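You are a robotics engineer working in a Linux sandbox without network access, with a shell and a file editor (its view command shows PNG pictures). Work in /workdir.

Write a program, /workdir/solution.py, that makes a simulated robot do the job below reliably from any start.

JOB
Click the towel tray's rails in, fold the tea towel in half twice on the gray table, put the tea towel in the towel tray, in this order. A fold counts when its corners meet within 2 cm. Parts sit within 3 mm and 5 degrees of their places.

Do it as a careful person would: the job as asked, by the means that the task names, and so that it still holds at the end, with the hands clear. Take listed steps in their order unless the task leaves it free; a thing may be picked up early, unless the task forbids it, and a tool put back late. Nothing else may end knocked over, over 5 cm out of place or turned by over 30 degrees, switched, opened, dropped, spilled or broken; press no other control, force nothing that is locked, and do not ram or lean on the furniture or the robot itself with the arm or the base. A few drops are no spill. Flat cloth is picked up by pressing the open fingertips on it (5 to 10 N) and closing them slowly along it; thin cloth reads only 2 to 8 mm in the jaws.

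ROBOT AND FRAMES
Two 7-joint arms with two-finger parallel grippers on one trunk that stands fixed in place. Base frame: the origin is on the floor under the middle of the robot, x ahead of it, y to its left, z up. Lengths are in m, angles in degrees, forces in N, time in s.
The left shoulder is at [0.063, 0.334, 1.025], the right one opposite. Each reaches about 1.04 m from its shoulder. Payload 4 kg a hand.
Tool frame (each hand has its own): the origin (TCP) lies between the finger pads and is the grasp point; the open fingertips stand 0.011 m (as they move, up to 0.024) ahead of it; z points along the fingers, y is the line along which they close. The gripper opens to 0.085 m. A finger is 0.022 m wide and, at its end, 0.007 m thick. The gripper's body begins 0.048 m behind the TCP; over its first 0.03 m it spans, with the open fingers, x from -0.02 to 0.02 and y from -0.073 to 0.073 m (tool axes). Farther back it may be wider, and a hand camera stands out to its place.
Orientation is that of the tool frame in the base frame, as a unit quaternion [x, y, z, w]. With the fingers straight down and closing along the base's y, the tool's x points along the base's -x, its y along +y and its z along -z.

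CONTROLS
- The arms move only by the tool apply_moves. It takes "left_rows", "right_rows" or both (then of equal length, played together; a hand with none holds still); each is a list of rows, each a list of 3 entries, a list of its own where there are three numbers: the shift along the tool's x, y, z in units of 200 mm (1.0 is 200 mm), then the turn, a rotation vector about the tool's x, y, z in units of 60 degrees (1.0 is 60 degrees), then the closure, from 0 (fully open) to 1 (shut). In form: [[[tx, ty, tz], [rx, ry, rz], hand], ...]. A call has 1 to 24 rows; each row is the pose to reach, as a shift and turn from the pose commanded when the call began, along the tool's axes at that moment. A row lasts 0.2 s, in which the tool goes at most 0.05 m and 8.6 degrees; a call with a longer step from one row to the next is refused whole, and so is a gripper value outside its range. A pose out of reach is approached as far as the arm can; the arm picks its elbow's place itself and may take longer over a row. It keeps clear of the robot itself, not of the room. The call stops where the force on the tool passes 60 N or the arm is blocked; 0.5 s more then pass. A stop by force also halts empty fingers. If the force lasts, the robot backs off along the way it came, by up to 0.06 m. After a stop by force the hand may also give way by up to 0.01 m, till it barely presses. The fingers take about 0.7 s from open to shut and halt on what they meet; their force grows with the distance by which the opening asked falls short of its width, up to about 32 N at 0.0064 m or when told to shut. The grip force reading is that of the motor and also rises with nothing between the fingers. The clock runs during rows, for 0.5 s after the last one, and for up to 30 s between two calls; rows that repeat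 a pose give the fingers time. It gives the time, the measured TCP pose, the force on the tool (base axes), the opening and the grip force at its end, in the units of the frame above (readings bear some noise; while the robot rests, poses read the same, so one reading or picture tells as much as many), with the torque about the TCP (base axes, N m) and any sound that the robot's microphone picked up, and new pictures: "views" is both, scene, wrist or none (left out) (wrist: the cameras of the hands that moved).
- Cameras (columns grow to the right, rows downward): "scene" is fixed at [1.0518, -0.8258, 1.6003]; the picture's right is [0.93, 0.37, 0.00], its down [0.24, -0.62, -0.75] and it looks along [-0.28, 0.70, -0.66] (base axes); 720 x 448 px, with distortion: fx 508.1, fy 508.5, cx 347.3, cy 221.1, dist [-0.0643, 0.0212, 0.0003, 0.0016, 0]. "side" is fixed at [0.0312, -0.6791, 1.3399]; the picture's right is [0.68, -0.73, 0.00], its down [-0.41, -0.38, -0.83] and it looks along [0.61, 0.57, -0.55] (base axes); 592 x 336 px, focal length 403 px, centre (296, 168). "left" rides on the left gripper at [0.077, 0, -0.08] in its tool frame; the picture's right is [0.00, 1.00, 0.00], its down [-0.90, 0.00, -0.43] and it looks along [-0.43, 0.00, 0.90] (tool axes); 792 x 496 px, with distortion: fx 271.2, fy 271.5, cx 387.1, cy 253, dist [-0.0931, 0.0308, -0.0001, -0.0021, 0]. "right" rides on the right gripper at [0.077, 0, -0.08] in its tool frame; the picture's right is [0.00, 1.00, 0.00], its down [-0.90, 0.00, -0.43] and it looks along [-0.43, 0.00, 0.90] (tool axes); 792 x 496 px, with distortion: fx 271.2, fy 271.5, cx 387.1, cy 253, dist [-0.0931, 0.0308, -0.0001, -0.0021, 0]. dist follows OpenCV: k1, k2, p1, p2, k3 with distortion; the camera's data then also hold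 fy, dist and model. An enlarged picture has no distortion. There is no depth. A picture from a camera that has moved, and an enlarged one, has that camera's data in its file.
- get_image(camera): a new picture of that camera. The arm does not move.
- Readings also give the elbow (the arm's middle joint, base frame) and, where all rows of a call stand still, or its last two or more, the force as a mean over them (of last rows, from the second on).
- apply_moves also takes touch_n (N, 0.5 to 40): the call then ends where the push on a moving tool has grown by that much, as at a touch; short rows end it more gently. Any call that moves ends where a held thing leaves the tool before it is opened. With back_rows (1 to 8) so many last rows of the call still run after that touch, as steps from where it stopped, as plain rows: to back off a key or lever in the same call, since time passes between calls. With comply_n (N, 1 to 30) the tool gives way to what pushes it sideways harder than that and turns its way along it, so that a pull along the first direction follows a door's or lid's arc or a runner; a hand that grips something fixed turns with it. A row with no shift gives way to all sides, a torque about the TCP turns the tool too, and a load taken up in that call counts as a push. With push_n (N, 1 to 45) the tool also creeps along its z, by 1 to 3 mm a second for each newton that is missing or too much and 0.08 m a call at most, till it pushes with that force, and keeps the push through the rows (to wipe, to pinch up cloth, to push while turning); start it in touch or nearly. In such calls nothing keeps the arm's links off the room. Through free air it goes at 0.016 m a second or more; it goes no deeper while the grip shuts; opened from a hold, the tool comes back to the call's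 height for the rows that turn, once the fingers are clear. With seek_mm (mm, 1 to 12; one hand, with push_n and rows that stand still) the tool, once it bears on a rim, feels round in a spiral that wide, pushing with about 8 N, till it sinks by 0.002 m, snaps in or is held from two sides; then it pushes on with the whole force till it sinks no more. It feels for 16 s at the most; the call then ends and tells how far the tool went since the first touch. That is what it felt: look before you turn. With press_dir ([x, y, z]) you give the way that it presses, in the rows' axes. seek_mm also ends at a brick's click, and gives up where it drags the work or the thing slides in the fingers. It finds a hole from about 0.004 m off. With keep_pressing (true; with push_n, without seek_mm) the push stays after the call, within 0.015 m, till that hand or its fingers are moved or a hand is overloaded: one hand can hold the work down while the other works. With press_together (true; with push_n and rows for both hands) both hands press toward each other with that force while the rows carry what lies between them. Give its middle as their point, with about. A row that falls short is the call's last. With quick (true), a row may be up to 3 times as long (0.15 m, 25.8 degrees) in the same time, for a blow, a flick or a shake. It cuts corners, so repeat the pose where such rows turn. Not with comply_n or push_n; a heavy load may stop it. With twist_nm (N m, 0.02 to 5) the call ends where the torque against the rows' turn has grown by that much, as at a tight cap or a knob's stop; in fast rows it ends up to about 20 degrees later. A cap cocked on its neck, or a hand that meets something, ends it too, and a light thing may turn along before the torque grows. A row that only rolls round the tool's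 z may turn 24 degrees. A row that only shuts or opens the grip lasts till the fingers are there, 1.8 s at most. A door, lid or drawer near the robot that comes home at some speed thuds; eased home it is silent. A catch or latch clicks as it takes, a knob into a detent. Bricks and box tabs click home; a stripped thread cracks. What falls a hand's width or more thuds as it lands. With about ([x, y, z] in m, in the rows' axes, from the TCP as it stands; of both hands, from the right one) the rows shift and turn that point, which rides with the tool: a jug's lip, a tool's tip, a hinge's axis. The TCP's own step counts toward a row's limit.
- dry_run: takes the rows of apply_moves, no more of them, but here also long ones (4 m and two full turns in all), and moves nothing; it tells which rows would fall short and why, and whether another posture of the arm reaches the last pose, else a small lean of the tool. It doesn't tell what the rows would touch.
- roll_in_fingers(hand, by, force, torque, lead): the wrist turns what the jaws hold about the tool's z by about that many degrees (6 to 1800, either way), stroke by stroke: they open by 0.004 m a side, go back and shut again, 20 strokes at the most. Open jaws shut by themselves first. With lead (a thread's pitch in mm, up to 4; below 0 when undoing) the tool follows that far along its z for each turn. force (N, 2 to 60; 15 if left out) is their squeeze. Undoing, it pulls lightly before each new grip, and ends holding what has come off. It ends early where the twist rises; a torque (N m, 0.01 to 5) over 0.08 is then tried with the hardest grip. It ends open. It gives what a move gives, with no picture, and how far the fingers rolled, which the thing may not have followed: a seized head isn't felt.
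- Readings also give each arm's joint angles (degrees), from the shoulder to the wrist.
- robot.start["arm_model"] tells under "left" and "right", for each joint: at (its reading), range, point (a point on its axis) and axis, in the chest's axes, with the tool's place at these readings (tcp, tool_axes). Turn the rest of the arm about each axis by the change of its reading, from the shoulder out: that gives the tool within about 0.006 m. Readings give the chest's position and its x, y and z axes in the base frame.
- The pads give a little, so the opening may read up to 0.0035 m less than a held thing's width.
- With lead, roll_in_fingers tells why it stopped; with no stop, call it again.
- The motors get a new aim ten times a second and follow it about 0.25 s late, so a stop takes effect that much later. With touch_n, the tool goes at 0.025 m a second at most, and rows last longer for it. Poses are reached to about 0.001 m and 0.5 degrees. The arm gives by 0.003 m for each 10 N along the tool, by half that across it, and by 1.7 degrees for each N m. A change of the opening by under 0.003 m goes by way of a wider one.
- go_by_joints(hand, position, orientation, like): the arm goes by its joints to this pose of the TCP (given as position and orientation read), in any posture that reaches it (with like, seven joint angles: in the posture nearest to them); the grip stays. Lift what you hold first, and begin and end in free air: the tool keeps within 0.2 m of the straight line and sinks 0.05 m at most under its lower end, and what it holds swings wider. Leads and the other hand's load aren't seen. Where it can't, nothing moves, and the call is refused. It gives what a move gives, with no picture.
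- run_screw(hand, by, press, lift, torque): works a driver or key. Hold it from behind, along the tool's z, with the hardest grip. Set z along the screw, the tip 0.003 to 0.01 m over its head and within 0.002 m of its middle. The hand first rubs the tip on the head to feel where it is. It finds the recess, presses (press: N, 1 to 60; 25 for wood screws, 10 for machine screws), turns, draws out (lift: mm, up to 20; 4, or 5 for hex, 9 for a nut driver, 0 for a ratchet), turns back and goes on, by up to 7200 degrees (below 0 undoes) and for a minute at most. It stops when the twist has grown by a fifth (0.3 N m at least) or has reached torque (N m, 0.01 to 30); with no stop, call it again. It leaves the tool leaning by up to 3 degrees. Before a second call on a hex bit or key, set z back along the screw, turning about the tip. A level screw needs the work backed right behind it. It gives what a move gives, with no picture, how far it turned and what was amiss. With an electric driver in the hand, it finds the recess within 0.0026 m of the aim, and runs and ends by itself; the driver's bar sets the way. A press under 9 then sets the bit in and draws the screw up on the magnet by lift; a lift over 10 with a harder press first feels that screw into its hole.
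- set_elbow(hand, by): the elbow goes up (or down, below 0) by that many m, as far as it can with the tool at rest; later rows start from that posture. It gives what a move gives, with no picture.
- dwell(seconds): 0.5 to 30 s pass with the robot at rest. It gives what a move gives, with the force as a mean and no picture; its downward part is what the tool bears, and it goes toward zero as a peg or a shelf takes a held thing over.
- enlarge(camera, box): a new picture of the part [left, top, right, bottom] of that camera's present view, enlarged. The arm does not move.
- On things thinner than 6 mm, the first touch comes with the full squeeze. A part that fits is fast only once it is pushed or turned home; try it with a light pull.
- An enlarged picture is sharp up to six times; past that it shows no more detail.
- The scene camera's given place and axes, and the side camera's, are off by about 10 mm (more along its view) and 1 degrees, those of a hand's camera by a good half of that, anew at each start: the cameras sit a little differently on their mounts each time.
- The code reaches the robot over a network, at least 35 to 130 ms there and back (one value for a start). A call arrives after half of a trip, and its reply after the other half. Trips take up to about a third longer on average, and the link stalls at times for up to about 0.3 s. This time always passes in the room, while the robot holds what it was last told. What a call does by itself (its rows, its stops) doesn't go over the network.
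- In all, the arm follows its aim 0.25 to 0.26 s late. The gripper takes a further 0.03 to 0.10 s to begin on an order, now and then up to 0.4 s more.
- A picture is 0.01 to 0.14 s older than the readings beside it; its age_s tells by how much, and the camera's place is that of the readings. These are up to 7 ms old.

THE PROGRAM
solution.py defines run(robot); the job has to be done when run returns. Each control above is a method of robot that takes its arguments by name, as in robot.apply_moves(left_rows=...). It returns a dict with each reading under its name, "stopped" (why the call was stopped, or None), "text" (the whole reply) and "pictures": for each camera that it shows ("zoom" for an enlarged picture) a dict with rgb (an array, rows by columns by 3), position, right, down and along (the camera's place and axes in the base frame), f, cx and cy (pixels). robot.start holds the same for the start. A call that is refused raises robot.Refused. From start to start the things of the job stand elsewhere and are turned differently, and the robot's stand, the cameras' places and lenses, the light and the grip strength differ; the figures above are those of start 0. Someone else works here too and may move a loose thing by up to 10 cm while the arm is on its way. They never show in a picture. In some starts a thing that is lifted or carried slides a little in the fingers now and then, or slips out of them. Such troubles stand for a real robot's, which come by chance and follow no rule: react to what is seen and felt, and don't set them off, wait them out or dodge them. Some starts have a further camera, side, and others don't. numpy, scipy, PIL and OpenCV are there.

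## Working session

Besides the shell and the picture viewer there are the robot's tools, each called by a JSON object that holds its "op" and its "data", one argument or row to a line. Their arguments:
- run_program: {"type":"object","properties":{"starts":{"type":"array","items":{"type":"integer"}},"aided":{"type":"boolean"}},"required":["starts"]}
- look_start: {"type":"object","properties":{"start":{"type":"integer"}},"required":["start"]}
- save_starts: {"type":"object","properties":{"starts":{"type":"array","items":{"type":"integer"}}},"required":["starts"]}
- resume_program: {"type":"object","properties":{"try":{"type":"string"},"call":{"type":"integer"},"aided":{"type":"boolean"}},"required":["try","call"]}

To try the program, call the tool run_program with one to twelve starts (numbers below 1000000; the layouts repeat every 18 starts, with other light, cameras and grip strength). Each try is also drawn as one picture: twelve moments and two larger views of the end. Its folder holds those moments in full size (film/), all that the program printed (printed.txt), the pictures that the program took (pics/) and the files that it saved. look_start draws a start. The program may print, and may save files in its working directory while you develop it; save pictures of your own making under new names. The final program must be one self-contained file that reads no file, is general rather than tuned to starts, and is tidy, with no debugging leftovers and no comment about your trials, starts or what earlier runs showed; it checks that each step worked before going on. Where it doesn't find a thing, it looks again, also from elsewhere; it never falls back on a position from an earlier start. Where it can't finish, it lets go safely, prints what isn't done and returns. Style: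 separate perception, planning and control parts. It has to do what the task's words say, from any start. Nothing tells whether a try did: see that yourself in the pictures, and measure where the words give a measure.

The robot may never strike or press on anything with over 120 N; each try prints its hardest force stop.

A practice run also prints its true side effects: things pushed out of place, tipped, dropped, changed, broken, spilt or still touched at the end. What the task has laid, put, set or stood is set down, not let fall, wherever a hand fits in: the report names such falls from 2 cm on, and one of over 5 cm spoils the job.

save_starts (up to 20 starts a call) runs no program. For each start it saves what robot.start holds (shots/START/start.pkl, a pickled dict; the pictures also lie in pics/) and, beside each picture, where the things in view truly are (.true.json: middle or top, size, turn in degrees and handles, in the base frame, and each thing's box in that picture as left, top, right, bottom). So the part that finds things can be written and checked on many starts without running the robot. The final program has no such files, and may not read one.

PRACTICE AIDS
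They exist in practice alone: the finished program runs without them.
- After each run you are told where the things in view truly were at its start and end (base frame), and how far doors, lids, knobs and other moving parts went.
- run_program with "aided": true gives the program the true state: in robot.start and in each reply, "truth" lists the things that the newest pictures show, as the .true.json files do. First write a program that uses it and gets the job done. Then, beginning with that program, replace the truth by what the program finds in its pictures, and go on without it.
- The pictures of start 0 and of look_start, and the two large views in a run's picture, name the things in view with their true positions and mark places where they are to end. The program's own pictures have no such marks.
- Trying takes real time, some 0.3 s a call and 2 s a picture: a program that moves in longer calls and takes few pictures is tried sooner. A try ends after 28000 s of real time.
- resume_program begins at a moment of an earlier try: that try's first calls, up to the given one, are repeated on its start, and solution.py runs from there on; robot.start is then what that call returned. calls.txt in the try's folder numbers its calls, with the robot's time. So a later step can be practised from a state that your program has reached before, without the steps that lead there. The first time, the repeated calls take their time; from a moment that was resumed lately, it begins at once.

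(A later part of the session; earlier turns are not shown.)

{"op": "run_program", "data": {
  "starts": [7,13,15,17,45,1,2,3,4,5,6,8],
  "aided": true
}}

```text
start 7: the program ran to its end; ended at 932 s after 425 calls; force stops 0; side effects: none; picture: runs/085_start7/film.png
truly, at the start (base frame, m): long rail middle [0.692, 0.395, 0.757], turned -78.0 degrees; long rail middle [0.662, 0.258, 0.757], turned -89.0 degrees; short rail middle [0.65, 0.322, 0.757], turned -174.0 degrees; short rail middle [0.76, -0.23, 0.757], turned 174.0 degrees; tea towel middle [0.745, 0.052, 0.76], its own corners [[0.643, 0.146, 0.741], [0.667, -0.015, 0.741], [0.865, -0.029, 0.741], [0.807, 0.194, 0.741]], 25% lying open; gray table top [0.845, -0.075, 0.74], turned -90.0 degrees; towel tray top [0.71, -0.45, 0.749], turned -90.0 degrees; door lever middle [0.339, 0.522, 1.021], turned to -0.0 degrees (shut 0.0, open 40.0); towel tray middle [0.71, -0.45, 0.747], turned -90.0 degrees
truly, at the end (base frame, m): long rail middle [0.704, -0.326, 0.766], turned -90.0 degrees; long rail middle [0.704, -0.576, 0.766], turned 90.0 degrees; short rail middle [0.854, -0.451, 0.766], turned -90.0 degrees; short rail middle [0.554, -0.452, 0.766], turned 90.0 degrees; tea towel middle [0.724, -0.434, 0.753], its own corners [[0.611, -0.34, 0.753], [0.622, -0.352, 0.752], [0.621, -0.352, 0.75], [0.603, -0.352, 0.753]], 27% lying open; gray table top [0.845, -0.075, 0.74], turned -90.0 degrees; towel tray top [0.704, -0.451, 0.749], turned -90.0 degrees; door lever middle [0.339, 0.522, 1.021], turned to -0.0 degrees (shut 0.0, open 40.0); towel tray middle [0.704, -0.451, 0.747], turned -90.0 degrees
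truly, parts that move: door lever turns from 0 (shut) to 40 (open) degrees: -0 at the start, -0 to -0 on the way, -0 at the end
Done: the rails are clicked in and the towel lies in the tray, folded twice.

start 13: the program ran to its end; ended at 831 s after 376 calls; force stops 0; side effects: none; picture: runs/085_start13/film.png
truly, at the start (base frame, m): long rail middle [0.749, 0.433, 0.757], turned 94.0 degrees; long rail middle [0.739, 0.333, 0.757], turned -87.0 degrees; short rail middle [0.657, 0.383, 0.757], turned 8.0 degrees; short rail middle [0.652, -0.081, 0.757], turned -56.0 degrees; tea towel middle [0.777, 0.104, 0.758], its own corners [[0.686, 0.204, 0.741], [0.706, 0.049, 0.741], [0.901, 0.025, 0.742], [0.873, 0.233, 0.742]], 23% lying open; gray table top [0.845, 0.025, 0.74], turned -90.0 degrees; towel tray top [0.71, -0.35, 0.749], turned -90.0 degrees; towel tray middle [0.71, -0.35, 0.747], turned -90.0 degrees; door lever middle [0.339, 0.622, 1.021], turned to -0.0 degrees (shut 0.0, open 40.0)
truly, at the end (base frame, m): long rail middle [0.706, -0.227, 0.766], turned 90.0 degrees; long rail middle [0.705, -0.477, 0.766], turned -90.0 degrees; short rail middle [0.855, -0.352, 0.766], turned 90.0 degrees; short rail middle [0.555, -0.351, 0.766], turned -90.0 degrees; tea towel middle [0.72, -0.352, 0.752], its own corners [[0.6, -0.284, 0.756], [0.601, -0.28, 0.752], [0.6, -0.278, 0.75], [0.6, -0.286, 0.757]], 26% lying open; gray table top [0.845, 0.025, 0.74], turned -90.0 degrees; towel tray top [0.705, -0.352, 0.749], turned -90.0 degrees; towel tray middle [0.705, -0.352, 0.747], turned -90.0 degrees; door lever middle [0.339, 0.622, 1.021], turned to -0.0 degrees (shut 0.0, open 40.0)
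truly, parts that move: door lever turns from 0 (shut) to 40 (open) degrees: -0 at the start, -0 to -0 on the way, -0 at the end
Done: the rails are clicked in and the towel lies in the tray, folded twice.

start 15: the program ran to its end; ended at 841 s after 420 calls; force stops 0; side effects: none; picture: runs/085_start15/film.png
truly, at the start (base frame, m): long rail middle [0.678, 0.438, 0.757], turned 80.0 degrees; long rail middle [0.763, 0.352, 0.757], turned -85.0 degrees; short rail middle [0.656, 0.218, 0.757], turned 156.0 degrees; short rail middle [0.719, -0.182, 0.757], turned 30.0 degrees; tea towel middle [0.797, 0.05, 0.759], its own corners [[0.691, 0.141, 0.741], [0.729, -0.023, 0.741], [0.914, -0.037, 0.741], [0.843, 0.186, 0.741]], 24% lying open; gray table top [0.845, -0.025, 0.74], turned -90.0 degrees; towel tray top [0.71, -0.4, 0.749], turned -90.0 degrees; door lever middle [0.339, 0.572, 1.021], turned to -0.0 degrees (shut 0.0, open 40.0); towel tray middle [0.71, -0.4, 0.747], turned -90.0 degrees
truly, at the end (base frame, m): long rail middle [0.708, -0.275, 0.766], turned -90.0 degrees; long rail middle [0.709, -0.525, 0.766], turned 90.0 degrees; short rail middle [0.858, -0.4, 0.766], turned -90.0 degrees; short rail middle [0.558, -0.401, 0.766], turned 90.0 degrees; tea towel middle [0.73, -0.396, 0.752], its own corners [[0.613, -0.322, 0.753], [0.615, -0.322, 0.752], [0.614, -0.32, 0.75], [0.613, -0.324, 0.756]], 25% lying open; gray table top [0.845, -0.025, 0.74], turned -90.0 degrees; towel tray top [0.708, -0.4, 0.749], turned -90.0 degrees; towel tray middle [0.708, -0.4, 0.747], turned -90.0 degrees; door lever middle [0.339, 0.572, 1.021], turned to -0.0 degrees (shut 0.0, open 40.0)
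truly, parts that move: door lever turns from 0 (shut) to 40 (open) degrees: -0 at the start, -0 to -0 on the way, -0 at the end
Rails: stopped in row 18 (right hand): the held thing left the tool; the commanded pose is now the measured one; looking again.
Rails: a rail did not click in; looking again.
Done: the rails are clicked in and the towel lies in the tray, folded twice.

start 17: the program ran to its end; ended at 798 s after 382 calls; force stops 0; side effects: none; picture: runs/085_start17/film.png
truly, at the start (base frame, m): long rail middle [0.663, 0.469, 0.757], turned 77.0 degrees; long rail middle [0.706, 0.255, 0.757], turned -80.0 degrees; short rail middle [0.625, 0.347, 0.757], turned 12.0 degrees; short rail middle [0.724, -0.122, 0.757], turned -156.0 degrees; tea towel middle [0.777, 0.104, 0.758], its own corners [[0.686, 0.204, 0.741], [0.706, 0.049, 0.741], [0.901, 0.025, 0.742], [0.873, 0.233, 0.742]], 23% lying open; gray table top [0.845, 0.025, 0.74], turned -90.0 degrees; towel tray top [0.71, -0.35, 0.749], turned -90.0 degrees; door lever middle [0.339, 0.622, 1.021], turned to -0.0 degrees (shut 0.0, open 40.0); towel tray middle [0.71, -0.35, 0.747], turned -90.0 degrees
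truly, at the end (base frame, m): long rail middle [0.709, -0.222, 0.766], turned -90.0 degrees; long rail middle [0.709, -0.472, 0.766], turned -90.0 degrees; short rail middle [0.859, -0.348, 0.766], turned 90.0 degrees; short rail middle [0.559, -0.347, 0.766], turned -90.0 degrees; tea towel middle [0.717, -0.346, 0.752], its own corners [[0.6, -0.268, 0.755], [0.615, -0.28, 0.751], [0.602, -0.269, 0.75], [0.604, -0.272, 0.757]], 26% lying open; gray table top [0.845, 0.025, 0.74], turned -90.0 degrees; towel tray top [0.709, -0.347, 0.749], turned -90.0 degrees; towel tray middle [0.709, -0.347, 0.747], turned -90.0 degrees; door lever middle [0.339, 0.622, 1.021], turned to -0.0 degrees (shut 0.0, open 40.0)
truly, parts that move: door lever turns from 0 (shut) to 40 (open) degrees: -0 at the start, -0 to -0 on the way, -0 at the end
Done: the rails are clicked in and the towel lies in the tray, folded twice.

start 45: the program ran to its end; ended at 1009 s after 493 calls; force stops 0; side effects: none; picture: runs/085_start45/film.png
truly, at the start (base frame, m): long rail middle [0.663, 0.345, 0.757], turned -95.0 degrees; long rail middle [0.735, 0.421, 0.757], turned -104.0 degrees; short rail middle [0.651, 0.189, 0.757], turned -161.0 degrees; short rail middle [0.766, -0.289, 0.757], turned 180.0 degrees; tea towel middle [0.777, 0.004, 0.758], its own corners [[0.686, 0.104, 0.741], [0.706, -0.051, 0.741], [0.901, -0.075, 0.742], [0.873, 0.133, 0.742]], 23% lying open; gray table top [0.845, -0.075, 0.74], turned -90.0 degrees; towel tray top [0.71, -0.45, 0.749], turned -90.0 degrees; door lever middle [0.339, 0.522, 1.021], turned to -0.0 degrees (shut 0.0, open 40.0); towel tray middle [0.71, -0.45, 0.747], turned -90.0 degrees
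truly, at the end (base frame, m): long rail middle [0.706, -0.579, 0.766], turned -90.0 degrees; long rail middle [0.707, -0.329, 0.766], turned -90.0 degrees; short rail middle [0.856, -0.454, 0.766], turned 90.0 degrees; short rail middle [0.556, -0.453, 0.766], turned 90.0 degrees; tea towel middle [0.723, -0.45, 0.752], its own corners [[0.603, -0.382, 0.756], [0.606, -0.377, 0.752], [0.605, -0.376, 0.75], [0.603, -0.382, 0.758]], 26% lying open; gray table top [0.845, -0.075, 0.74], turned -90.0 degrees; towel tray top [0.706, -0.454, 0.749], turned -90.0 degrees; door lever middle [0.339, 0.522, 1.021], turned to -0.0 degrees (shut 0.0, open 40.0); towel tray middle [0.706, -0.454, 0.747], turned -90.0 degrees
truly, parts that move: door lever turns from 0 (shut) to 40 (open) degrees: -0 at the start, -0 to -0 on the way, -0 at the end
Rails: stopped in row 24 (right hand): the held thing left the tool; the commanded pose is now the measured one; looking again.
Rails: stopped in row 10 (right hand): the held thing left the tool; the commanded pose is now the measured one; looking again.
Rails: stopped in row 10 (right hand): the held thing left the tool; the commanded pose is now the measured one; looking again.
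Done: the rails are clicked in and the towel lies in the tray, folded twice.

start 1: the program ran to its end; ended at 821 s after 371 calls; force stops 0; side effects: none; picture: runs/085_start1/film.png
truly, at the start (base frame, m): long rail middle [0.679, 0.36, 0.757], turned -79.0 degrees; long rail middle [0.746, 0.425, 0.757], turned 91.0 degrees; short rail middle [0.714, 0.175, 0.757], turned -15.0 degrees; short rail middle [0.766, -0.222, 0.757], turned 22.0 degrees; tea towel middle [0.777, 0.004, 0.758], its own corners [[0.686, 0.104, 0.741], [0.706, -0.051, 0.741], [0.901, -0.075, 0.742], [0.873, 0.133, 0.742]], 23% lying open; gray table top [0.845, -0.075, 0.74], turned -90.0 degrees; towel tray top [0.71, -0.45, 0.749], turned -90.0 degrees; door lever middle [0.339, 0.522, 1.021], turned to -0.0 degrees (shut 0.0, open 40.0); towel tray middle [0.71, -0.45, 0.747], turned -90.0 degrees
truly, at the end (base frame, m): long rail middle [0.704, -0.577, 0.766], turned 89.0 degrees; long rail middle [0.707, -0.327, 0.766], turned -91.0 degrees; short rail middle [0.856, -0.454, 0.766], turned -91.0 degrees; short rail middle [0.556, -0.451, 0.766], turned 90.0 degrees; tea towel middle [0.724, -0.451, 0.752], its own corners [[0.604, -0.377, 0.755], [0.609, -0.377, 0.752], [0.607, -0.377, 0.75], [0.605, -0.379, 0.756]], 26% lying open; gray table top [0.845, -0.075, 0.74], turned -90.0 degrees; towel tray top [0.706, -0.452, 0.749], turned -91.0 degrees; door lever middle [0.339, 0.522, 1.021], turned to -0.0 degrees (shut 0.0, open 40.0); towel tray middle [0.706, -0.452, 0.747], turned -91.0 degrees
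truly, parts that move: door lever turns from 0 (shut) to 40 (open) degrees: -0 at the start, -0 to -0 on the way, -0 at the end
Done: the rails are clicked in and the towel lies in the tray, folded twice.

start 2: the program ran to its end; ended at 770 s after 406 calls; force stops 0; side effects: tea towel on the floor; picture: runs/085_start2/film.png
truly, at the start (base frame, m): long rail middle [0.68, 0.41, 0.757], turned -96.0 degrees; long rail middle [0.699, 0.221, 0.757], turned -91.0 degrees; short rail middle [0.692, 0.325, 0.757], turned -10.0 degrees; short rail middle [0.707, -0.215, 0.757], turned -22.0 degrees; tea towel middle [0.777, 0.004, 0.758], its own corners [[0.686, 0.104, 0.741], [0.706, -0.051, 0.741], [0.901, -0.075, 0.742], [0.873, 0.133, 0.742]], 23% lying open; gray table top [0.845, -0.075, 0.74], turned -90.0 degrees; towel tray top [0.71, -0.45, 0.749], turned -90.0 degrees; towel tray middle [0.71, -0.45, 0.747], turned -90.0 degrees; door lever middle [0.339, 0.522, 1.021], turned to -0.0 degrees (shut 0.0, open 40.0)
truly, at the end (base frame, m): long rail middle [0.707, -0.327, 0.766], turned -90.0 degrees; long rail middle [0.708, -0.577, 0.766], turned 90.0 degrees; short rail middle [0.857, -0.451, 0.766], turned -90.0 degrees; short rail middle [0.557, -0.453, 0.766], turned -90.0 degrees; tea towel middle [0.455, 0.093, 0.009], its own corners [[0.492, 0.349, 0.009], [0.49, 0.04, 0.001], [0.453, -0.188, 0.013], [0.286, 0.202, 0.001]], 39% lying open; gray table top [0.845, -0.075, 0.74], turned -90.0 degrees; towel tray top [0.707, -0.452, 0.749], turned -90.0 degrees; door lever middle [0.339, 0.522, 1.021], turned to -0.0 degrees (shut 0.0, open 40.0); towel tray middle [0.707, -0.452, 0.747], turned -90.0 degrees
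truly, parts that move: door lever turns from 0 (shut) to 40 (open) degrees: -0 at the start, -0 to -0 on the way, -0 at the end
Rails: stopped in row 7 (right hand): the held thing left the tool; the commanded pose is now the measured one; looking again.
Rails: stopped in row 11 (left hand): the held thing left the tool; the commanded pose is now the measured one; looking again.
Towel: the towel was not found; looking again.
Towel: the towel was not found; looking again.
Not done: the rails are in, but the towel does not lie folded twice in the tray (it is not folded twice).

start 3: the program ran to its end; ended at 1189 s after 597 calls; force stops 0; side effects: none; picture: runs/085_start3/film.png
truly, at the start (base frame, m): long rail middle [0.654, 0.45, 0.757], turned -92.0 degrees; long rail middle [0.679, 0.349, 0.757], turned -76.0 degrees; short rail middle [0.649, 0.167, 0.757], turned -29.0 degrees; short rail middle [0.662, -0.143, 0.757], turned 168.0 degrees; tea towel middle [0.777, 0.004, 0.758], its own corners [[0.686, 0.104, 0.741], [0.706, -0.051, 0.741], [0.901, -0.075, 0.742], [0.873, 0.133, 0.742]], 23% lying open; gray table top [0.845, -0.075, 0.74], turned -90.0 degrees; towel tray top [0.71, -0.45, 0.749], turned -90.0 degrees; door lever middle [0.339, 0.522, 1.021], turned to -0.0 degrees (shut 0.0, open 40.0)
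truly, at the end (base frame, m): long rail middle [0.704, -0.319, 0.766], turned 91.0 degrees; long rail middle [0.709, -0.569, 0.766], turned 91.0 degrees; short rail middle [0.857, -0.441, 0.766], turned -89.0 degrees; short rail middle [0.557, -0.447, 0.766], turned 91.0 degrees; tea towel middle [0.724, -0.445, 0.752], its own corners [[0.608, -0.375, 0.755], [0.608, -0.373, 0.752], [0.605, -0.372, 0.75], [0.606, -0.377, 0.757]], 26% lying open; gray table top [0.845, -0.075, 0.74], turned -90.0 degrees; towel tray top [0.707, -0.444, 0.749], turned -89.0 degrees; door lever middle [0.339, 0.522, 1.021], turned to -0.0 degrees (shut 0.0, open 40.0); towel tray middle [0.707, -0.444, 0.747], turned -89.0 degrees
truly, parts that move: door lever turns from 0 (shut) to 40 (open) degrees: -0 at the start, -0 to -0 on the way, -0 at the end
Rails: stopped in row 7 (right hand): the held thing left the tool; the commanded pose is now the measured one; looking again.
Rails: stopped in row 10 (right hand): the held thing left the tool; the commanded pose is now the measured one; looking again.
Rails: stopped in row 7 (left hand): the held thing left the tool; the commanded pose is now the measured one; looking again.
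Rails: the fingers met something on the way down to a rail; looking again.
Rails: a rail did not click in; looking again.
Done: the rails are clicked in and the towel lies in the tray, folded twice.

start 4: the program ran to its end; ended at 1223 s after 617 calls; force stops 0; side effects: none; picture: runs/085_start4/film.png
truly, at the start (base frame, m): long rail middle [0.662, 0.304, 0.757], turned 90.0 degrees; long rail middle [0.663, 0.438, 0.757], turned -64.0 degrees; short rail middle [0.65, 0.546, 0.757], turned -9.0 degrees; short rail middle [0.636, -0.14, 0.757], turned -147.0 degrees; tea towel middle [0.777, 0.104, 0.758], its own corners [[0.686, 0.204, 0.741], [0.706, 0.049, 0.741], [0.901, 0.025, 0.742], [0.873, 0.233, 0.742]], 23% lying open; gray table top [0.845, 0.025, 0.74], turned -90.0 degrees; towel tray top [0.71, -0.35, 0.749], turned -90.0 degrees; door lever middle [0.339, 0.622, 1.021], turned to -0.0 degrees (shut 0.0, open 40.0); towel tray middle [0.71, -0.35, 0.747], turned -90.0 degrees
truly, at the end (base frame, m): long rail middle [0.704, -0.482, 0.766], turned -90.0 degrees; long rail middle [0.706, -0.232, 0.766], turned -90.0 degrees; short rail middle [0.855, -0.358, 0.766], turned -90.0 degrees; short rail middle [0.555, -0.356, 0.766], turned -90.0 degrees; tea towel middle [0.721, -0.353, 0.752], its own corners [[0.607, -0.276, 0.755], [0.608, -0.274, 0.752], [0.606, -0.271, 0.75], [0.607, -0.28, 0.757]], 26% lying open; gray table top [0.845, 0.025, 0.74], turned -90.0 degrees; towel tray top [0.705, -0.357, 0.749], turned -90.0 degrees; towel tray middle [0.705, -0.357, 0.747], turned -90.0 degrees; door lever middle [0.339, 0.622, 1.021], turned to -0.0 degrees (shut 0.0, open 40.0)
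truly, parts that move: door lever turns from 0 (shut) to 40 (open) degrees: -0 at the start, -0 to -0 on the way, -0 at the end
Rails: stopped in row 8 (left hand): the held thing left the tool; the commanded pose is now the measured one; looking again.
Rails: stopped in row 11 (right hand): the held thing left the tool; the commanded pose is now the measured one; looking again.
Rails: stopped in row 7 (right hand): the held thing left the tool; the commanded pose is now the measured one; looking again.
Rails: a rail went in without a click, and is being turned over; looking again.
Done: the rails are clicked in and the towel lies in the tray, folded twice.

start 5: the program ran to its end; ended at 944 s after 458 calls; force stops 0; side effects: none; picture: runs/085_start5/film.png
truly, at the start (base frame, m): long rail middle [0.74, 0.506, 0.757], turned -89.0 degrees; long rail middle [0.64, 0.454, 0.757], turned -99.0 degrees; short rail middle [0.745, 0.315, 0.757], turned 42.0 degrees; short rail middle [0.728, -0.109, 0.757], turned 145.0 degrees; tea towel middle [0.777, 0.104, 0.758], its own corners [[0.686, 0.204, 0.741], [0.706, 0.049, 0.741], [0.901, 0.025, 0.742], [0.873, 0.233, 0.742]], 23% lying open; gray table top [0.845, 0.025, 0.74], turned -90.0 degrees; towel tray top [0.71, -0.35, 0.749], turned -90.0 degrees; towel tray middle [0.71, -0.35, 0.747], turned -90.0 degrees; door lever middle [0.339, 0.622, 1.021], turned to -0.0 degrees (shut 0.0, open 40.0)
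truly, at the end (base frame, m): long rail middle [0.704, -0.221, 0.766], turned 90.0 degrees; long rail middle [0.705, -0.471, 0.766], turned -90.0 degrees; short rail middle [0.854, -0.345, 0.766], turned 90.0 degrees; short rail middle [0.554, -0.347, 0.766], turned 90.0 degrees; tea towel middle [0.72, -0.342, 0.752], its own corners [[0.605, -0.26, 0.756], [0.605, -0.261, 0.751], [0.607, -0.264, 0.75], [0.606, -0.262, 0.758]], 26% lying open; gray table top [0.845, 0.025, 0.74], turned -90.0 degrees; towel tray top [0.704, -0.346, 0.749], turned -90.0 degrees; towel tray middle [0.704, -0.346, 0.747], turned -90.0 degrees; door lever middle [0.339, 0.622, 1.021], turned to -0.0 degrees (shut 0.0, open 40.0)
truly, parts that move: door lever turns from 0 (shut) to 40 (open) degrees: -0 at the start, -0 to -0 on the way, -0 at the end
Rails: stopped in row 12 (left hand): the held thing left the tool; the commanded pose is now the measured one; looking again.
Rails: stopped in row 11 (right hand): the held thing left the tool; the commanded pose is now the measured one; looking again.
Done: the rails are clicked in and the towel lies in the tray, folded twice.

start 6: the program ran to its end; ended at 1008 s after 480 calls; force stops 0; side effects: none; picture: runs/085_start6/film.png
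truly, at the start (base frame, m): long rail middle [0.741, 0.465, 0.757], turned -94.0 degrees; long rail middle [0.693, 0.347, 0.757], turned -94.0 degrees; short rail middle [0.657, 0.509, 0.757], turned -177.0 degrees; short rail middle [0.714, -0.13, 0.757], turned 175.0 degrees; tea towel middle [0.745, 0.076, 0.759], its own corners [[0.638, 0.166, 0.741], [0.664, 0.018, 0.741], [0.866, -0.026, 0.741], [0.804, 0.213, 0.741]], 24% lying open; gray table top [0.845, 0.025, 0.74], turned -90.0 degrees; towel tray top [0.71, -0.35, 0.749], turned -90.0 degrees; door lever middle [0.339, 0.622, 1.021], turned to -0.0 degrees (shut 0.0, open 40.0)
truly, at the end (base frame, m): long rail middle [0.707, -0.228, 0.766], turned 90.0 degrees; long rail middle [0.706, -0.478, 0.766], turned 90.0 degrees; short rail middle [0.857, -0.353, 0.766], turned -90.0 degrees; short rail middle [0.557, -0.352, 0.766], turned 90.0 degrees; tea towel middle [0.722, -0.351, 0.752], its own corners [[0.603, -0.275, 0.753], [0.607, -0.278, 0.752], [0.608, -0.275, 0.75], [0.602, -0.277, 0.755]], 26% lying open; gray table top [0.845, 0.025, 0.74], turned -90.0 degrees; towel tray top [0.707, -0.353, 0.749], turned -90.0 degrees; towel tray middle [0.707, -0.353, 0.747], turned -90.0 degrees; door lever middle [0.339, 0.622, 1.021], turned to -0.0 degrees (shut 0.0, open 40.0)
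truly, parts that move: door lever turns from 0 (shut) to 40 (open) degrees: -0 at the start, -0 to -0 on the way, -0 at the end
Rails: a rail stands out of reach; looking again.
Rails: stopped in row 10 (right hand): the held thing left the tool; the commanded pose is now the measured one; looking again.
Rails: stopped in row 8 (left hand): the held thing left the tool; the commanded pose is now the measured one; looking again.
Towel: the robot refused a call (it found no way there; nothing moved); looking again.
Done: the rails are clicked in and the towel lies in the tray, folded twice.

start 8: the program ran to its end; ended at 892 s after 431 calls; force stops 0; side effects: none; picture: runs/085_start8/film.png
truly, at the start (base frame, m): long rail middle [0.657, 0.399, 0.757], turned -96.0 degrees; long rail middle [0.731, 0.301, 0.757], turned 77.0 degrees; short rail middle [0.729, 0.208, 0.757], turned -171.0 degrees; short rail middle [0.74, -0.211, 0.757], turned 157.0 degrees; tea towel middle [0.777, 0.004, 0.758], its own corners [[0.686, 0.104, 0.741], [0.706, -0.051, 0.741], [0.901, -0.075, 0.742], [0.873, 0.133, 0.742]], 23% lying open; gray table top [0.845, -0.075, 0.74], turned -90.0 degrees; towel tray top [0.71, -0.45, 0.749], turned -90.0 degrees; door lever middle [0.339, 0.522, 1.021], turned to -0.0 degrees (shut 0.0, open 40.0); towel tray middle [0.71, -0.45, 0.747], turned -90.0 degrees
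truly, at the end (base frame, m): long rail middle [0.634, -0.325, 0.766], turned -90.0 degrees; long rail middle [0.635, -0.575, 0.766], turned -90.0 degrees; short rail middle [0.785, -0.449, 0.766], turned -90.0 degrees; short rail middle [0.485, -0.45, 0.766], turned 90.0 degrees; tea towel middle [0.644, -0.44, 0.753], its own corners [[0.528, -0.355, 0.752], [0.546, -0.348, 0.751], [0.544, -0.35, 0.75], [0.515, -0.391, 0.751]], 27% lying open; gray table top [0.845, -0.075, 0.74], turned -90.0 degrees; towel tray top [0.635, -0.45, 0.749], turned -90.0 degrees; towel tray middle [0.635, -0.45, 0.747], turned -90.0 degrees; door lever middle [0.339, 0.522, 1.021], turned to -0.0 degrees (shut 0.0, open 40.0)
truly, parts that move: door lever turns from 0 (shut) to 40 (open) degrees: -0 at the start, -0 to -0 on the way, -0 at the end
Rails: stopped in row 13 (left hand): the held thing left the tool; the commanded pose is now the measured one; looking again.
Rails: stopped in row 19 (left hand): the held thing left the tool; the commanded pose is now the measured one; looking again.
Done: the rails are clicked in and the towel lies in the tray, folded twice.
```

```bash
cd /workdir; ./tws 085_start7 085_start17 085_start2 085_start6 085_start8 | cut -c1-200; grep -c leant runs/085*/log.txt | tr '\n' ' '
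```

```text
085_start7 m0.96 m0.91 
  01 32 12 02 01 32 0s 32 12 32 0s 32
  p327 f0 [0.47  0.475 0.342 0.339 0.589 0.576] rag 0.008 open 1.0 
  p340 f1 [0.483 0.473 0.174 0.173 0.509 0.509] rag 0.009 gap 7 
  p349 f1 [0.175 0.173 0.467 0.463 0.502 0.491] rag 0.005 gap 14 
     JAWS[0.0028,0.0023] true [[936,30,743],[471,18,744],[465,15,744],[933,26,741]] 
     far[[0.763,-0.13],[0.746,0.05]][[0.754,-0.128],[0.763,0.046]] true [[759,41,743],[515,17,982],[514,13,990],[755,37,741]] 
  p372 f2 [0.181 0.173 0.236 0.242 0.296 0.298] rag 0.007 gap 8 [[2,0,-4],[0,0,0],[1,-1,1],[-3,-3,-6]] 
  p379 f2 [0.18  0.174 0.239 0.245 0.3   0.299] rag 0.006 gap 7 [[3,0,-4],[0,0,0],[1,-1,1],[-2,-3,-6]] 
     JAWSpat true [[737,161,743],[734,161,746],[736,160,748],[732,158,741]] 
     JAWS0.0046 true [[624,235,743],[619,234,747],[619,233,749],[620,231,741]] 
  p423 f2 [0.166 0.165 0.243 0.237 0.294 0.29 ] rag 0.007 gap 19 [[-11,12,1],[0,0,0],[-1,0,-2],[-19,0,1]]  
085_start17 m0.96 m0.93 
  01 32 12 01 32 0s 32
  p298 f0 [0.47  0.477 0.343 0.341 0.587 0.581] rag 0.007 open 0.99 
  p313 f1 [0.462 0.476 0.175 0.172 0.506 0.493] rag 0.013 gap 13 
  p322 f1 [0.174 0.178 0.458 0.469 0.492 0.499] rag 0.008 gap 14 
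     JAWS[0.0023,0.003] true [[932,100,763],[490,78,740],[480,89,741],[929,95,756]] 
     far[[0.771,-0.069],[0.769,0.106]][[0.752,-0.078],[0.773,0.107]] true [[771,102,743],[515,78,965],[515,90,977],[765,98,741]] 
  p344 f2 [0.179 0.167 0.243 0.244 0.298 0.299] rag 0.008 gap 21 [[4,10,-9],[0,0,0],[7,1,7],[-3,7,-11]] 
  p351 f2 [0.181 0.169 0.245 0.246 0.302 0.3  ] rag 0.006 gap 20 [[4,11,-9],[0,0,0],[7,2,7],[-2,7,-11]] 
     JAWSpat true [[736,160,743],[730,146,749],[739,154,755],[730,156,741]] 
     JAWS0.0048 true [[651,219,743],[648,204,749],[655,214,755],[646,214,741]] 
  p380 f2 [0.165 0.166 0.233 0.232 0.285 0.286] rag 0.005 gap 19 [[-15,12,4],[0,0,0],[-13,11,-1],[-11,8,6]]  
085_start2 
  ## Towel: the towel was not found; looking again. 
  ## Towel: the towel was not found; looking again. 01 32 12 01 32 0s 
  p384 f0 [0.46  0.446 0.317 0.336 0.559 0.557] rag 0.015 open 0.92
085_start6 m0.92 m0.95 
  01 32 12 01 32 0s 32
  p394 f0 [0.469 0.478 0.335 0.34  0.583 0.58 ] rag 0.005 open 1.0 
  p408 f1 [0.473 0.473 0.168 0.172 0.503 0.503] rag 0.006 gap 3 
  p417 f1 [0.17  0.166 0.46  0.459 0.488 0.491] rag 0.008 gap 6 
     JAWS[0.0023,0.0025] true [[936,131,745],[476,118,744],[473,116,743],[936,130,741]] 
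     far[[0.766,-0.029],[0.764,0.15]][[0.766,-0.025],[0.764,0.146]] true [[764,141,742],[518,118,980],[517,116,986],[762,142,741]] 
  ## Towel: the robot refused a call (it found no way there; nothing moved); looking again. 
  p442 f2 [0.178 0.168 0.239 0.243 0.297 0.297] rag 0.007 gap 8 [[1,2,-3],[0,0,0],[0,0,2],[0,4,-5]] 
  p449 f2 [0.176 0.17  0.24  0.241 0.296 0.296] rag 0.004 gap 7 [[2,2,-3],[0,0,0],[-1,0,2],[0,3,-5]] 
     JAWSpat true [[739,162,743],[738,159,746],[737,160,748],[738,163,741]] 
     JAWS0.0043 true [[648,220,743],[647,218,746],[646,218,748],[647,221,741]] 
  p478 f2 [0.162 0.168 0.235 0.235 0.289 0.286] rag 0.005 gap 8 [[-4,3,1],[0,0,0],[1,3,-2],[-5,1,3]]  
085_start8 m0.94 m0.90 
  32 01 12 32 0s 32
  p333 f0 [0.472 0.477 0.34  0.339 0.589 0.578] rag 0.005 open 1.0 
  p346 f1 [0.465 0.478 0.172 0.17  0.505 0.497] rag 0.013 gap 10 
  p355 f1 [0.171 0.173 0.468 0.456 0.489 0.497] rag 0.017 gap 13 
     JAWS[0.003,0.003] true [[946,27,743],[475,17,744],[469,18,744],[942,23,741]] 
     far[[0.761,-0.132],[0.759,0.045]][[0.763,-0.139],[0.76,0.041]] true [[758,37,743],[519,17,982],[518,18,991],[754,33,741]] 
  p379 f2 [0.179 0.17  0.242 0.247 0.298 0.303] rag 0.005 gap 19 [[-9,6,-6],[0,0,0],[3,1,3],[-13,2,-8]] 
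  p386 f2 [0.18  0.169 0.244 0.249 0.3   0.304] rag 0.005 gap 19 [[-8,6,-6],[0,0,0],[4,1,3],[-12,2,-8]] 
     JAWSpat true [[733,160,743],[742,155,748],[746,156,750],[729,156,741]] 
     JAWS0.0104 true [[619,234,743],[628,232,748],[628,234,751],[616,228,741]] 
  p429 f2 [0.16  0.166 0.239 0.224 0.284 0.283] rag 0.013 gap 53 [[-18,-7,1],[0,0,0],[-2,-2,-1],[-31,-43,0]]  
runs/085_start1/log.txt:0 runs/085_start13/log.txt:0 runs/085_start15/log.txt:0 runs/085_start17/log.txt:0 runs/085_start2/log.txt:0 runs/085_start3/log.txt:0 runs/085_start4/log.txt:0 runs/085_start45/log.txt:0 runs/085_start5/log.txt:0 runs/085_start6/log.txt:0 runs/085_start7/log.txt:0 runs/085_start8/log.txt:0 
```

```bash
cd /workdir && ./tws 085_start13 085_start15 085_start45 085_start1 085_start3 085_start4 085_start5 | grep -v "far\[" | cut -c1-150
```

```text
085_start13 m0.94 m0.92 
  01 32 12 01 0s 32 01
  p294 f0 [0.475 0.472 0.339 0.337 0.577 0.586] rag 0.007 open 1.0 
  p307 f1 [0.47  0.474 0.172 0.172 0.497 0.509] rag 0.007 gap 4 
  p316 f1 [0.174 0.176 0.462 0.469 0.5   0.494] rag 0.005 gap 5 
     JAWS[0.0027,0.003] true [[941,125,743],[472,118,743],[470,117,743],[940,122,741]] 
  p338 f2 [0.178 0.173 0.24  0.245 0.3   0.298] rag 0.007 gap 12 [[-4,1,-7],[0,0,0],[1,1,2],[-5,-2,-9]] 
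  p345 f2 [0.179 0.173 0.244 0.245 0.301 0.302] rag 0.006 gap 12 [[-3,1,-7],[0,0,0],[1,1,2],[-4,-2,-9]] 
     JAWSpat true [[734,159,743],[738,159,749],[739,161,751],[734,156,741]] 
     JAWS0.0042 true [[647,219,743],[650,219,749],[650,221,752],[647,216,741]] 
  p374 f2 [0.165 0.168 0.236 0.236 0.287 0.29 ] rag 0.006 gap 10 [[-1,-4,4],[0,0,0],[-1,2,-2],[-1,-6,5]]  
085_start15 m0.94 m0.96 
  01 32
  p338 f0 [0.472 0.477 0.335 0.337 0.582 0.581] rag 0.006 open 0.98 
  p351 f1 [0.479 0.469 0.171 0.169 0.504 0.504] rag 0.009 gap 4 
  p360 f1 [0.174 0.169 0.466 0.47  0.502 0.495] rag 0.006 gap 5 
     JAWS[0.0029,0.0024] true [[943,46,743],[473,41,744],[469,41,744],[943,43,741]] 
  p382 f2 [0.179 0.167 0.24  0.246 0.295 0.301] rag 0.009 gap 9 [[-4,1,-3],[0,0,0],[2,-1,2],[-5,-1,-5]] 
  p389 f2 [0.178 0.171 0.242 0.227 0.285 0.298] rag 0.016 gap 9 [[-4,1,-3],[0,0,0],[2,-1,2],[-4,-2,-5]] 
     JAWSpat true [[735,161,743],[739,160,746],[741,159,747],[734,158,741]] 
     JAWS0.0037 true [[640,217,743],[644,217,746],[646,216,747],[640,214,741]] 
  p418 f2 [0.163 0.167 0.238 0.234 0.286 0.289] rag 0.005 gap 7 [[-2,0,1],[0,0,0],[-1,2,-2],[-2,-2,4]]  
085_start45 m0.92 m0.95 
  01 32 12 01 0s 32 01
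  p409 f0 [0.473 0.478 0.338 0.338 0.582 0.585] rag 0.007 open 0.99 
  p422 f1 [0.477 0.472 0.173 0.17  0.5   0.509] rag 0.009 gap 4 
  p431 f1 [0.175 0.171 0.477 0.472 0.509 0.501] rag 0.006 gap 6 
     JAWS[0.0033,0.0023] true [[942,23,745],[476,22,743],[473,19,743],[940,23,743]] 
  p455 f2 [0.178 0.172 0.24  0.242 0.299 0.296] rag 0.006 gap 10 [[-1,-2,-6],[0,0,0],[0,-1,2],[-3,-2,-8]] 
  p462 f2 [0.164 0.172 0.242 0.241 0.291 0.298] rag 0.010 gap 10 [[0,-2,-6],[0,0,0],[1,-1,2],[-2,-3,-8]] 
     JAWSpat true [[737,159,743],[737,162,748],[739,161,749],[735,158,741]] 
     JAWS0.0037 true [[649,218,743],[649,220,749],[650,220,751],[647,216,741]] 
  p491 f2 [0.164 0.169 0.237 0.236 0.291 0.288] rag 0.006 gap 10 [[-3,-5,4],[0,0,0],[-1,1,-2],[-3,-5,6]]  
085_start1 m0.93 m0.93 
  32 01 12 32 0s 32
  p286 f0 [0.474 0.476 0.34  0.338 0.585 0.582] rag 0.007 open 0.99 
  p299 f1 [0.476 0.474 0.172 0.173 0.508 0.503] rag 0.006 gap 10 
  p308 f1 [0.174 0.174 0.472 0.454 0.494 0.496] rag 0.025 gap 10 
     JAWS[0.0027,0.0026] true [[944,24,743],[476,10,744],[471,9,744],[943,22,741]] 
  p332 f2 [0.18  0.167 0.239 0.244 0.297 0.297] rag 0.005 gap 10 [[2,4,-6],[0,0,0],[2,-1,2],[0,2,-8]] 
  p339 f2 [0.178 0.167 0.237 0.244 0.296 0.295] rag 0.008 gap 10 [[1,4,-6],[0,0,0],[2,-1,2],[-1,2,-8]] 
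     JAWSpat true [[740,163,743],[739,159,749],[741,157,750],[738,160,741]] 
     JAWS0.0044 true [[651,220,743],[650,217,749],[652,215,750],[649,218,741]] 
  p369 f2 [0.164 0.17  0.238 0.236 0.289 0.291] rag 0.007 gap 6 [[-5,0,3],[0,0,0],[-2,0,-2],[-4,-2,4]]  
085_start3 m0.93 m0.94 
  01 32 12 01 0s 32
  p511 f0 [0.47  0.476 0.339 0.337 0.58  0.582] rag 0.006 open 1.0 
  p526 f1 [0.475 0.472 0.17  0.169 0.501 0.505] rag 0.005 gap 8 
  p535 f1 [0.171 0.17  0.46  0.457 0.484 0.494] rag 0.021 gap 8 
     JAWS[0.0027,0.0023] true [[937,24,743],[473,13,744],[469,12,744],[938,21,741]] 
  p559 f2 [0.178 0.172 0.237 0.243 0.296 0.299] rag 0.004 gap 12 [[-4,1,-7],[0,0,0],[2,0,2],[-4,-1,-9]] 
  p566 f2 [0.178 0.174 0.241 0.244 0.301 0.298] rag 0.006 gap 12 [[-4,1,-7],[0,0,0],[2,0,2],[-4,-1,-9]] 
     JAWSpat true [[732,159,743],[736,158,749],[738,159,751],[732,157,741]] 
     JAWS0.0039 true [[644,217,743],[649,217,749],[650,218,752],[645,215,741]] 
  p595 f2 [0.164 0.168 0.237 0.236 0.287 0.291] rag 0.006 gap 8 [[0,-2,3],[0,0,0],[-3,1,-2],[-2,-4,5]]  
085_start4 m0.94 m0.90 
  01 32 12 01 0s 32
  p534 f0 [0.472 0.475 0.34  0.341 0.587 0.58 ] rag 0.006 open 1.0 
  p548 f1 [0.476 0.475 0.172 0.172 0.505 0.506] rag 0.005 gap 11 
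  p557 f1 [0.172 0.17  0.44  0.454 0.464 0.493] rag 0.032 gap 13 
     JAWS[0.003,0.0022] true [[930,120,759],[474,107,744],[469,109,744],[927,117,753]] 
  p579 f2 [0.18  0.173 0.242 0.244 0.301 0.3  ] rag 0.005 gap 15 [[-4,2,-6],[0,0,0],[2,2,3],[-8,0,-8]] 
  p586 f2 [0.176 0.174 0.245 0.234 0.291 0.302] rag 0.009 gap 15 [[-3,2,-6],[0,0,0],[2,3,3],[-8,1,-8]] 
     JAWSpat true [[734,160,743],[738,158,749],[740,161,752],[729,159,741]] 
     JAWS0.0035 true [[640,217,743],[645,216,749],[645,219,752],[636,214,741]] 
  p615 f2 [0.17  0.168 0.233 0.234 0.286 0.29 ] rag 0.006 gap 11 [[-1,-2,3],[0,0,0],[-2,3,-2],[-1,-6,5]]  
085_start5 m0.94 m0.96 
  01 32 12 01 32 0s 32 01 13
  p374 f0 [0.477 0.476 0.339 0.341 0.577 0.594] rag 0.009 open 1.0 
  p389 f1 [0.473 0.471 0.172 0.173 0.502 0.503] rag 0.006 gap 4 
  p398 f1 [0.171 0.172 0.472 0.463 0.497 0.499] rag 0.014 gap 4 
     JAWS[0.0026,0.0025] true [[943,98,743],[474,95,743],[477,89,742],[943,95,741]] 
  p420 f2 [0.173 0.168 0.242 0.245 0.295 0.3  ] rag 0.008 gap 9 [[-2,3,-7],[0,0,0],[-2,-4,0],[-2,0,-9]] 
  p427 f2 [0.178 0.166 0.245 0.244 0.3   0.298] rag 0.009 gap 10 [[-2,4,-8],[0,0,0],[-2,-3,-1],[-3,1,-10]] 
     JAWSpat true [[736,161,743],[739,157,750],[736,154,749],[736,158,741]] 
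     JAWS0.0037 true [[652,220,743],[655,217,750],[653,213,750],[653,217,741]] 
  p456 f2 [0.162 0.166 0.238 0.238 0.289 0.29 ] rag 0.006 gap 8 [[0,1,5],[0,0,0],[2,-3,-1],[1,-1,7]]  
```

```bash
cd /workdir && tail -32 runs/085_start2/log.txt | cut -c1-260; ls runs/085_start2/pics | tail -12
```

```text
381 t=708/881 {'push_n': 5.5} L [0.8529,0.2455,0.7676] F[-0.6,-3.9,6.1] g0.0 J[4,69,-2,43,1,45,1] | R [0.8498,-0.2022,0.7678] F[-1.3,3.7,4.9] g0.0 J[9,69,2,43,-3,45,2] 
382 t=710/888  L [0.8517,0.2488,0.8122] F[0.1,0.5,-1.3] g0.0 J[4,65,-2,42,1,50,1] | R [0.8496,-0.2065,0.813] F[-0.3,0.3,-0.1] g0.0 J[9,66,2,41,-3,50,2] 
pull (3, 2)
383 t=714/894  L [0.6147,0.0205,1.0758] F[-0.4,-0.1,0.8] g0.0852 J[31,43,2,36,2,93,-30] | R [0.577,-0.42,1.0396] F[-0.5,-1.0,0.3] g0.0851 J[-12,14,1,96,-7,45,17] 
384 get_image left towel [[0.532, 0.247, 0.741], [0.563, -0.217, 0.741], [0.875, -0.171, 0.741], [0.866, 0.251, 0.741]] open 0.92 top 0.757 
sheet 0 [[0.532, 0.249], [0.556, -0.21], [0.873, -0.194], [0.868, 0.251]] [0.46  0.446 0.317 0.336 0.559 0.557] rag 0.015
pull sweep 0
385 t=718/904  L [0.6987,0.2079,0.8238] F[-0.3,0.4,-0.8] g0.0003 J[39,60,29,65,12,56,-93] | R [0.7108,-0.0577,0.8228] F[-1.2,-0.3,-0.9] g0.0 J[5,61,-22,55,1,55,60] 
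386 t=720/908  L [0.6988,0.2081,0.7688] F[-1.3,0.3,-0.6] g0.0003 J[39,65,29,65,11,52,-95] | R [0.7098,-0.0604,0.7694] F[0.5,-1.1,-1.4] g0.0 J[5,65,-22,57,1,49,62] 
387 t=721/916 {'push_n': 5.5} L [0.6998,0.2083,0.767] F[0.0,-0.3,5.4] g0.0003 J[39,65,29,65,11,51,-95] | R [0.7105,-0.0596,0.7664] F[-0.6,0.4,5.8] g0.0 J[5,65,-22,57,1,48,62] 
388 t=726/946 {'push_n': 5.5} L [0.7925,0.1509,0.7668] F[-0.9,0.5,5.1] g0.0003 J[26,60,11,74,27,16,-55] | R [0.5814,-0.0164,0.7663] F[0.7,1.0,3.8] g0.0 J[40,47,11,96,-15,14,2] 
389 t=730/966 {'push_n': 5.5} L [0.7849,0.0422,0.7668] F[0.3,1.5,5.8] g0.0003 J[8,63,-22,69,38,16,-16] | R [0.5171,0.0373,0.7663] F[1.3,-2.9,6.7] g0.0 J[72,56,41,90,-26,33,-43] 
390 t=736/993 {'push_n': 5.5} L [0.7071,0.2,0.7669] F[0.3,-1.2,6.2] g0.0003 J[39,56,28,91,14,13,-65] | R [0.5513,-0.0163,0.7663] F[-2.4,-0.3,5.3] g0.0 J[28,45,-3,101,-6,11,14] 
391 t=739/1012 {'push_n': 5.5} L [0.596,0.2377,0.7668] F[1.2,-0.8,6.4] g0.0003 J[53,59,41,94,1,34,-89] | R [0.6001,-0.0318,0.7663] F[-0.8,0.3,4.7] g0.0 J[5,55,-27,85,8,30,49] 
392 t=740/1018  L [0.5949,0.2391,0.8138] F[0.9,0.3,-0.1] g0.0003 J[54,54,43,93,2,38,-87] | R [0.601,-0.0327,0.8144] F[0.3,-0.7,0.1] g0.0 J[4,51,-28,83,7,35,48] 
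393 t=744/1031  L [0.6143,0.0199,1.0785] F[0.6,-0.4,-0.1] g0.0851 J[35,43,14,36,-6,93,-26] | R [0.5796,-0.4195,1.0373] F[1.0,-0.8,0.2] g0.0853 J[-18,14,-6,96,-5,44,15] 
394 get_image left towel [[0.492, 0.349, 0.009], [0.49, 0.04, 0.001], [0.453, -0.188, 0.013], [0.286, 0.202, 0.001]] open 0.39 top 0.034 
395 t=748/1036  L [0.6379,0.2199,1.0822] F[0.5,0.1,0.2] g0.0851 J[16,37,13,46,-7,93,-6] | R [0.5796,-0.4194,1.0373] F[-0.5,0.0,-0.1] g0.0853 J[-18,15,-6,96,-5,44,15] 
396 get_image left 
397 t=752/1042  L [0.5302,-0.1795,1.0657] F[0.0,0.3,-0.6] g0.0851 J[60,47,18,35,3,83,-50] | R [0.5794,-0.4197,1.0373] F[-0.7,0.5,-1.3] g0.0853 J[-18,14,-6,96,-5,44,15] 
398 get_image left 
## Towel: the towel was not found; looking again.
399 t=756/1047  L [0.5792,0.3317,1.0395] F[-0.5,0.1,-0.4] g0.0851 J[16,13,21,98,-9,44,8] 
400 t=759/1051  L [0.616,0.0181,1.078] F[0.2,0.1,-0.8] g0.0851 J[36,44,16,35,-7,94,-26] | R [0.5795,-0.4198,1.0374] F[0.0,0.3,0.9] g0.0853 J[-18,14,-6,96,-5,44,15] 
401 get_image left 
402 t=762/1056  L [0.6373,0.2202,1.0822] F[-0.1,0.7,-0.9] g0.0851 J[17,37,17,47,-10,92,-5] | R [0.5795,-0.4197,1.0373] F[0.6,-0.4,-0.3] g0.0853 J[-18,14,-6,96,-5,44,15] 
403 get_image left 
404 t=766/1062  L [0.5317,-0.1805,1.0625] F[-0.3,0.8,0.3] g0.0851 J[61,48,21,35,0,84,-49] | R [0.5795,-0.4197,1.0374] F[-0.5,-0.7,0.0] g0.0853 J[-18,14,-6,96,-5,44,15] 
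405 get_image left 
## Towel: the towel was not found; looking again.
406 t=770/1067  L [0.5791,0.3307,1.0361] F[0.0,-0.6,-0.5] g0.0851 J[18,13,23,98,-9,44,8] 
## Not done: the rails are in, but the towel does not lie folded twice in the tray (it is not folded twice).
444_left.json
444_left.png
446_left.json
446_left.png
448_left.json
448_left.png
451_left.json
451_left.png
453_left.json
453_left.png
455_left.json
455_left.png
```

```bash
cd /workdir && cat dev/harness.py; cat show; cat tws
```

```text
import time as _time, json as _json, builtins as _b
_LOG=open('log.txt','w',buffering=1); _T0=_time.time()
np.set_printoptions(precision=4,suppress=True,linewidth=200)
def log(*a): _b.print(*a,file=_LOG)
def print(*a,**k): log('##',*a); _b.print(*a,**k)
class Spy:
    def __init__(s,r): s._r=r; s.start=r.start; s.Refused=r.Refused; s.n=0; s.truth=r.start.get('truth'); s.npic=0
    def __getattr__(s,name):
        def call(**kw):
            try: rep=getattr(s._r,name)(**kw)
            except s._r.Refused as e: s.n+=1; log(s.n,name,'REFUSED',e); raise
            s.n+=1
            if name in('get_image','enlarge'):
                import pickle
                p=dict(next(iter(rep['pictures'].values()))); p['cam']=kw['camera']; p['truth']=rep.get('truth')
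                p['rgb']=cv2.imencode('.jpg',p['rgb'][:,:,::-1],[1,97,cv2.IMWRITE_JPEG_SAMPLING_FACTOR,cv2.IMWRITE_JPEG_SAMPLING_FACTOR_444])[1]
                p['mount']=_ARMS[0].mount_error.get(kw['camera'],np.zeros(6)) if _ARMS else np.zeros(6)
                if _ARMS and kw['camera'] in HANDS: p['gap']=_ARMS[0].gap(kw['camera']); q=_ARMS[0].pose(kw['camera']); p['tool']=(q.position,q.axes)
                pickle.dump(p,open(f"p{s.n:03d}_{kw['camera']}.pkl",'wb'))
                t=''
                if rep.get('truth'):
                    s.truth=rep['truth']
                    for x in s.truth:
                        if x['name']=='tea towel': t=f"towel {x['own_corners']} open {x['lies_open']} top {x['top_z']} "+str({k:v for k,v in x.items() if k not in ('name','centre','corners','own_corners','lies_open','top_z')} or '')
                if t==getattr(s,'_t',None): t=''
                else: s._t=t
                log(s.n,name,kw['camera'],t)
            elif 'time' in rep:
                hs=[h for h in HANDS if h+'_rows' in kw or kw.get('hand')==h]
                o={k:v for k,v in kw.items() if not k.endswith('rows') and k not in('press_dir','position','orientation','like','hand')}
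                ex=[l[:150] for l in rep['text'].split('\n') if not l.startswith(('left_','right_','chest','time','left joints','right joints','stops so'))]
                log(s.n,f"t={rep['time']:.0f}/{_time.time()-_T0:.0f}",o or '',' | '.join(f"{h[0].upper()} {rep[h+'_position']} F{rep[h+'_force']} g{rep[h+'_finger_gap']} J{[int(j) for j in rep[h+'_joint angles']]}".replace(', ',',') for h in hs),ex or '')
            return rep
        if name.startswith('_'): raise AttributeError(name)
        return call
_ARMS=[]
_ai=Arms.__init__
def _ai2(s,r): _ai(s,r); _ARMS[:]=[s]
Arms.__init__=_ai2
_bs=Bench.survey
def _bs2(s):
    _bs(s); import pickle
    pickle.dump((s.arms.mount_error,(s.table.front,s.table.left),(s.tray.xy,s.tray.yaw)),open('state.pkl','wb'))
    f=lambda r:f"({r.xy[0]:.3f},{r.xy[1]:.3f},{r.yaw:.0f},{r.length})"
    log('SURVEY',s.table,'tray',s.tray.xy,round(s.tray.yaw,1),s.filled_seats,'stand',*map(f,s.rails),'stray',*map(f,s.strays))
Bench.survey=_bs2
_TF=[]
_tf=TowelFolding.__init__
def _tf2(s,b): _tf(s,b); _TF[:]=[s]
TowelFolding.__init__=_tf2
def FOLDS(): return {'_fold_lengthwise':0,'_turn_strip':1,'_fold_across':1}.get(getattr(_TF[0].step,'__name__',''),2)
_bite=TowelHandling.take_corners
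def _bite2(s,sheet):
    try: return _bite(s,sheet)
    finally: s.arms.look('left'); log('JAWS',[s.arms.gap(h) for h in HANDS])
TowelHandling.take_corners=_bite2
_pat=TowelHandling.pat
def _pat2(s,xy):
    _pat(s,xy); s.arms.look('left'); log('JAWS pat')
TowelHandling.pat=_pat2
_tae=TowelHandling.take_at_edge
def _tae2(s,sheet):
    try: return _tae(s,sheet)
    finally: s.arms.look('right'); log('JAWS',s.arms.gap('right'))
TowelHandling.take_at_edge=_tae2
#!/usr/bin/env python
# sh RUN [cols width] [numbers...] : ortho montage of top views
import sys; sys.path.insert(0,'/workdir/dev')
from lib import *
fs=sorted(glob.glob(f'/workdir/runs/{sys.argv[1]}/p*.pkl'))
if len(sys.argv)>4: fs=[f for f in fs if str(int(f.split('/p')[-1].split('_')[0])) in sys.argv[4:]]
ims=[]
for f in fs:
    v=view(f); ims.append(ortho(v) if v.p['cam'] in HANDS and v.axes[2,2]<-0.9 and v.origin[2]>0.95 and v.p['f']<400 and v.origin[1]>-0.2 else v.p['rgb'][:,:,::-1].copy())
mo.mont(ims,int(sys.argv[2]),int(sys.argv[3]),'/workdir/v/m.png',[f.split('/')[-1][:-4] for f in fs])
#!/usr/bin/env python
import sys,re,ast,numpy as np
for r in sys.argv[1:]:
    L=open(f'/workdir/runs/{r}/log.txt').read().split('\n'); c=None; out=[]; n=0; pulls=[]; last=''
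    for l in L:
        m=re.search(r'towel (\[\[.*\]\]) open (\S+)',l)
        if m: c=np.array(ast.literal_eval(m[1])); op=m[2]
        if 'get_image' in l: k=l.split()[0]
        if l.startswith('pull'): pulls.append(re.sub(r'[^0-9]','',l[4:])+('s' if 'sweep' in l else '')+('!' if 'False' in l else ''))
        if l.startswith(('JAWS','far')): out.append('\n     '+l.replace(' ','')+('' if c is None else ' true '+str(np.round(c*1000).astype(int).tolist()).replace(' ','')))
        if l.startswith('match'): out.append('m%.2f'%float(l.split()[-1]))
        if l.startswith('## Towel'): out.append('\n  '+l)
        if l.startswith('sheet'):
            f=int(l.split()[1]); sp=re.search(r'\]\] (\[.*)',l)[1]
            if c is None: t=''
            elif f==0: t='open '+op
            elif f==1: D=np.linalg.norm(c[:,None]-c,axis=2)+np.eye(4); t='gap %d'%(1000*D.min(1).max())
            else: t='gap %d '%(1000*np.linalg.norm(c[:,None]-c,axis=2).max())+str(np.round((c-c[1])*1000).astype(int).tolist()).replace(' ','')
            s=f'\n  p{k} f{f} {sp} {t}'
            if f==0: last=s
            else:
                if last: out.append('\n  '+' '.join(pulls)+last); last=''; pulls=[]
                out.append(s)
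    print(r,*out,' '.join(pulls),last)
```

```bash
cd /workdir && ls runs/085_start2/film; ./sp 3 500 085_start2: 
```

```text
00_0s.png
01_39s.png
02_68s.png
03_103s.png
04_129s.png
05_186s.png
06_235s.png
07_329s.png
08_408s.png
09_568s.png
10_665s.png
11_770s.png
```

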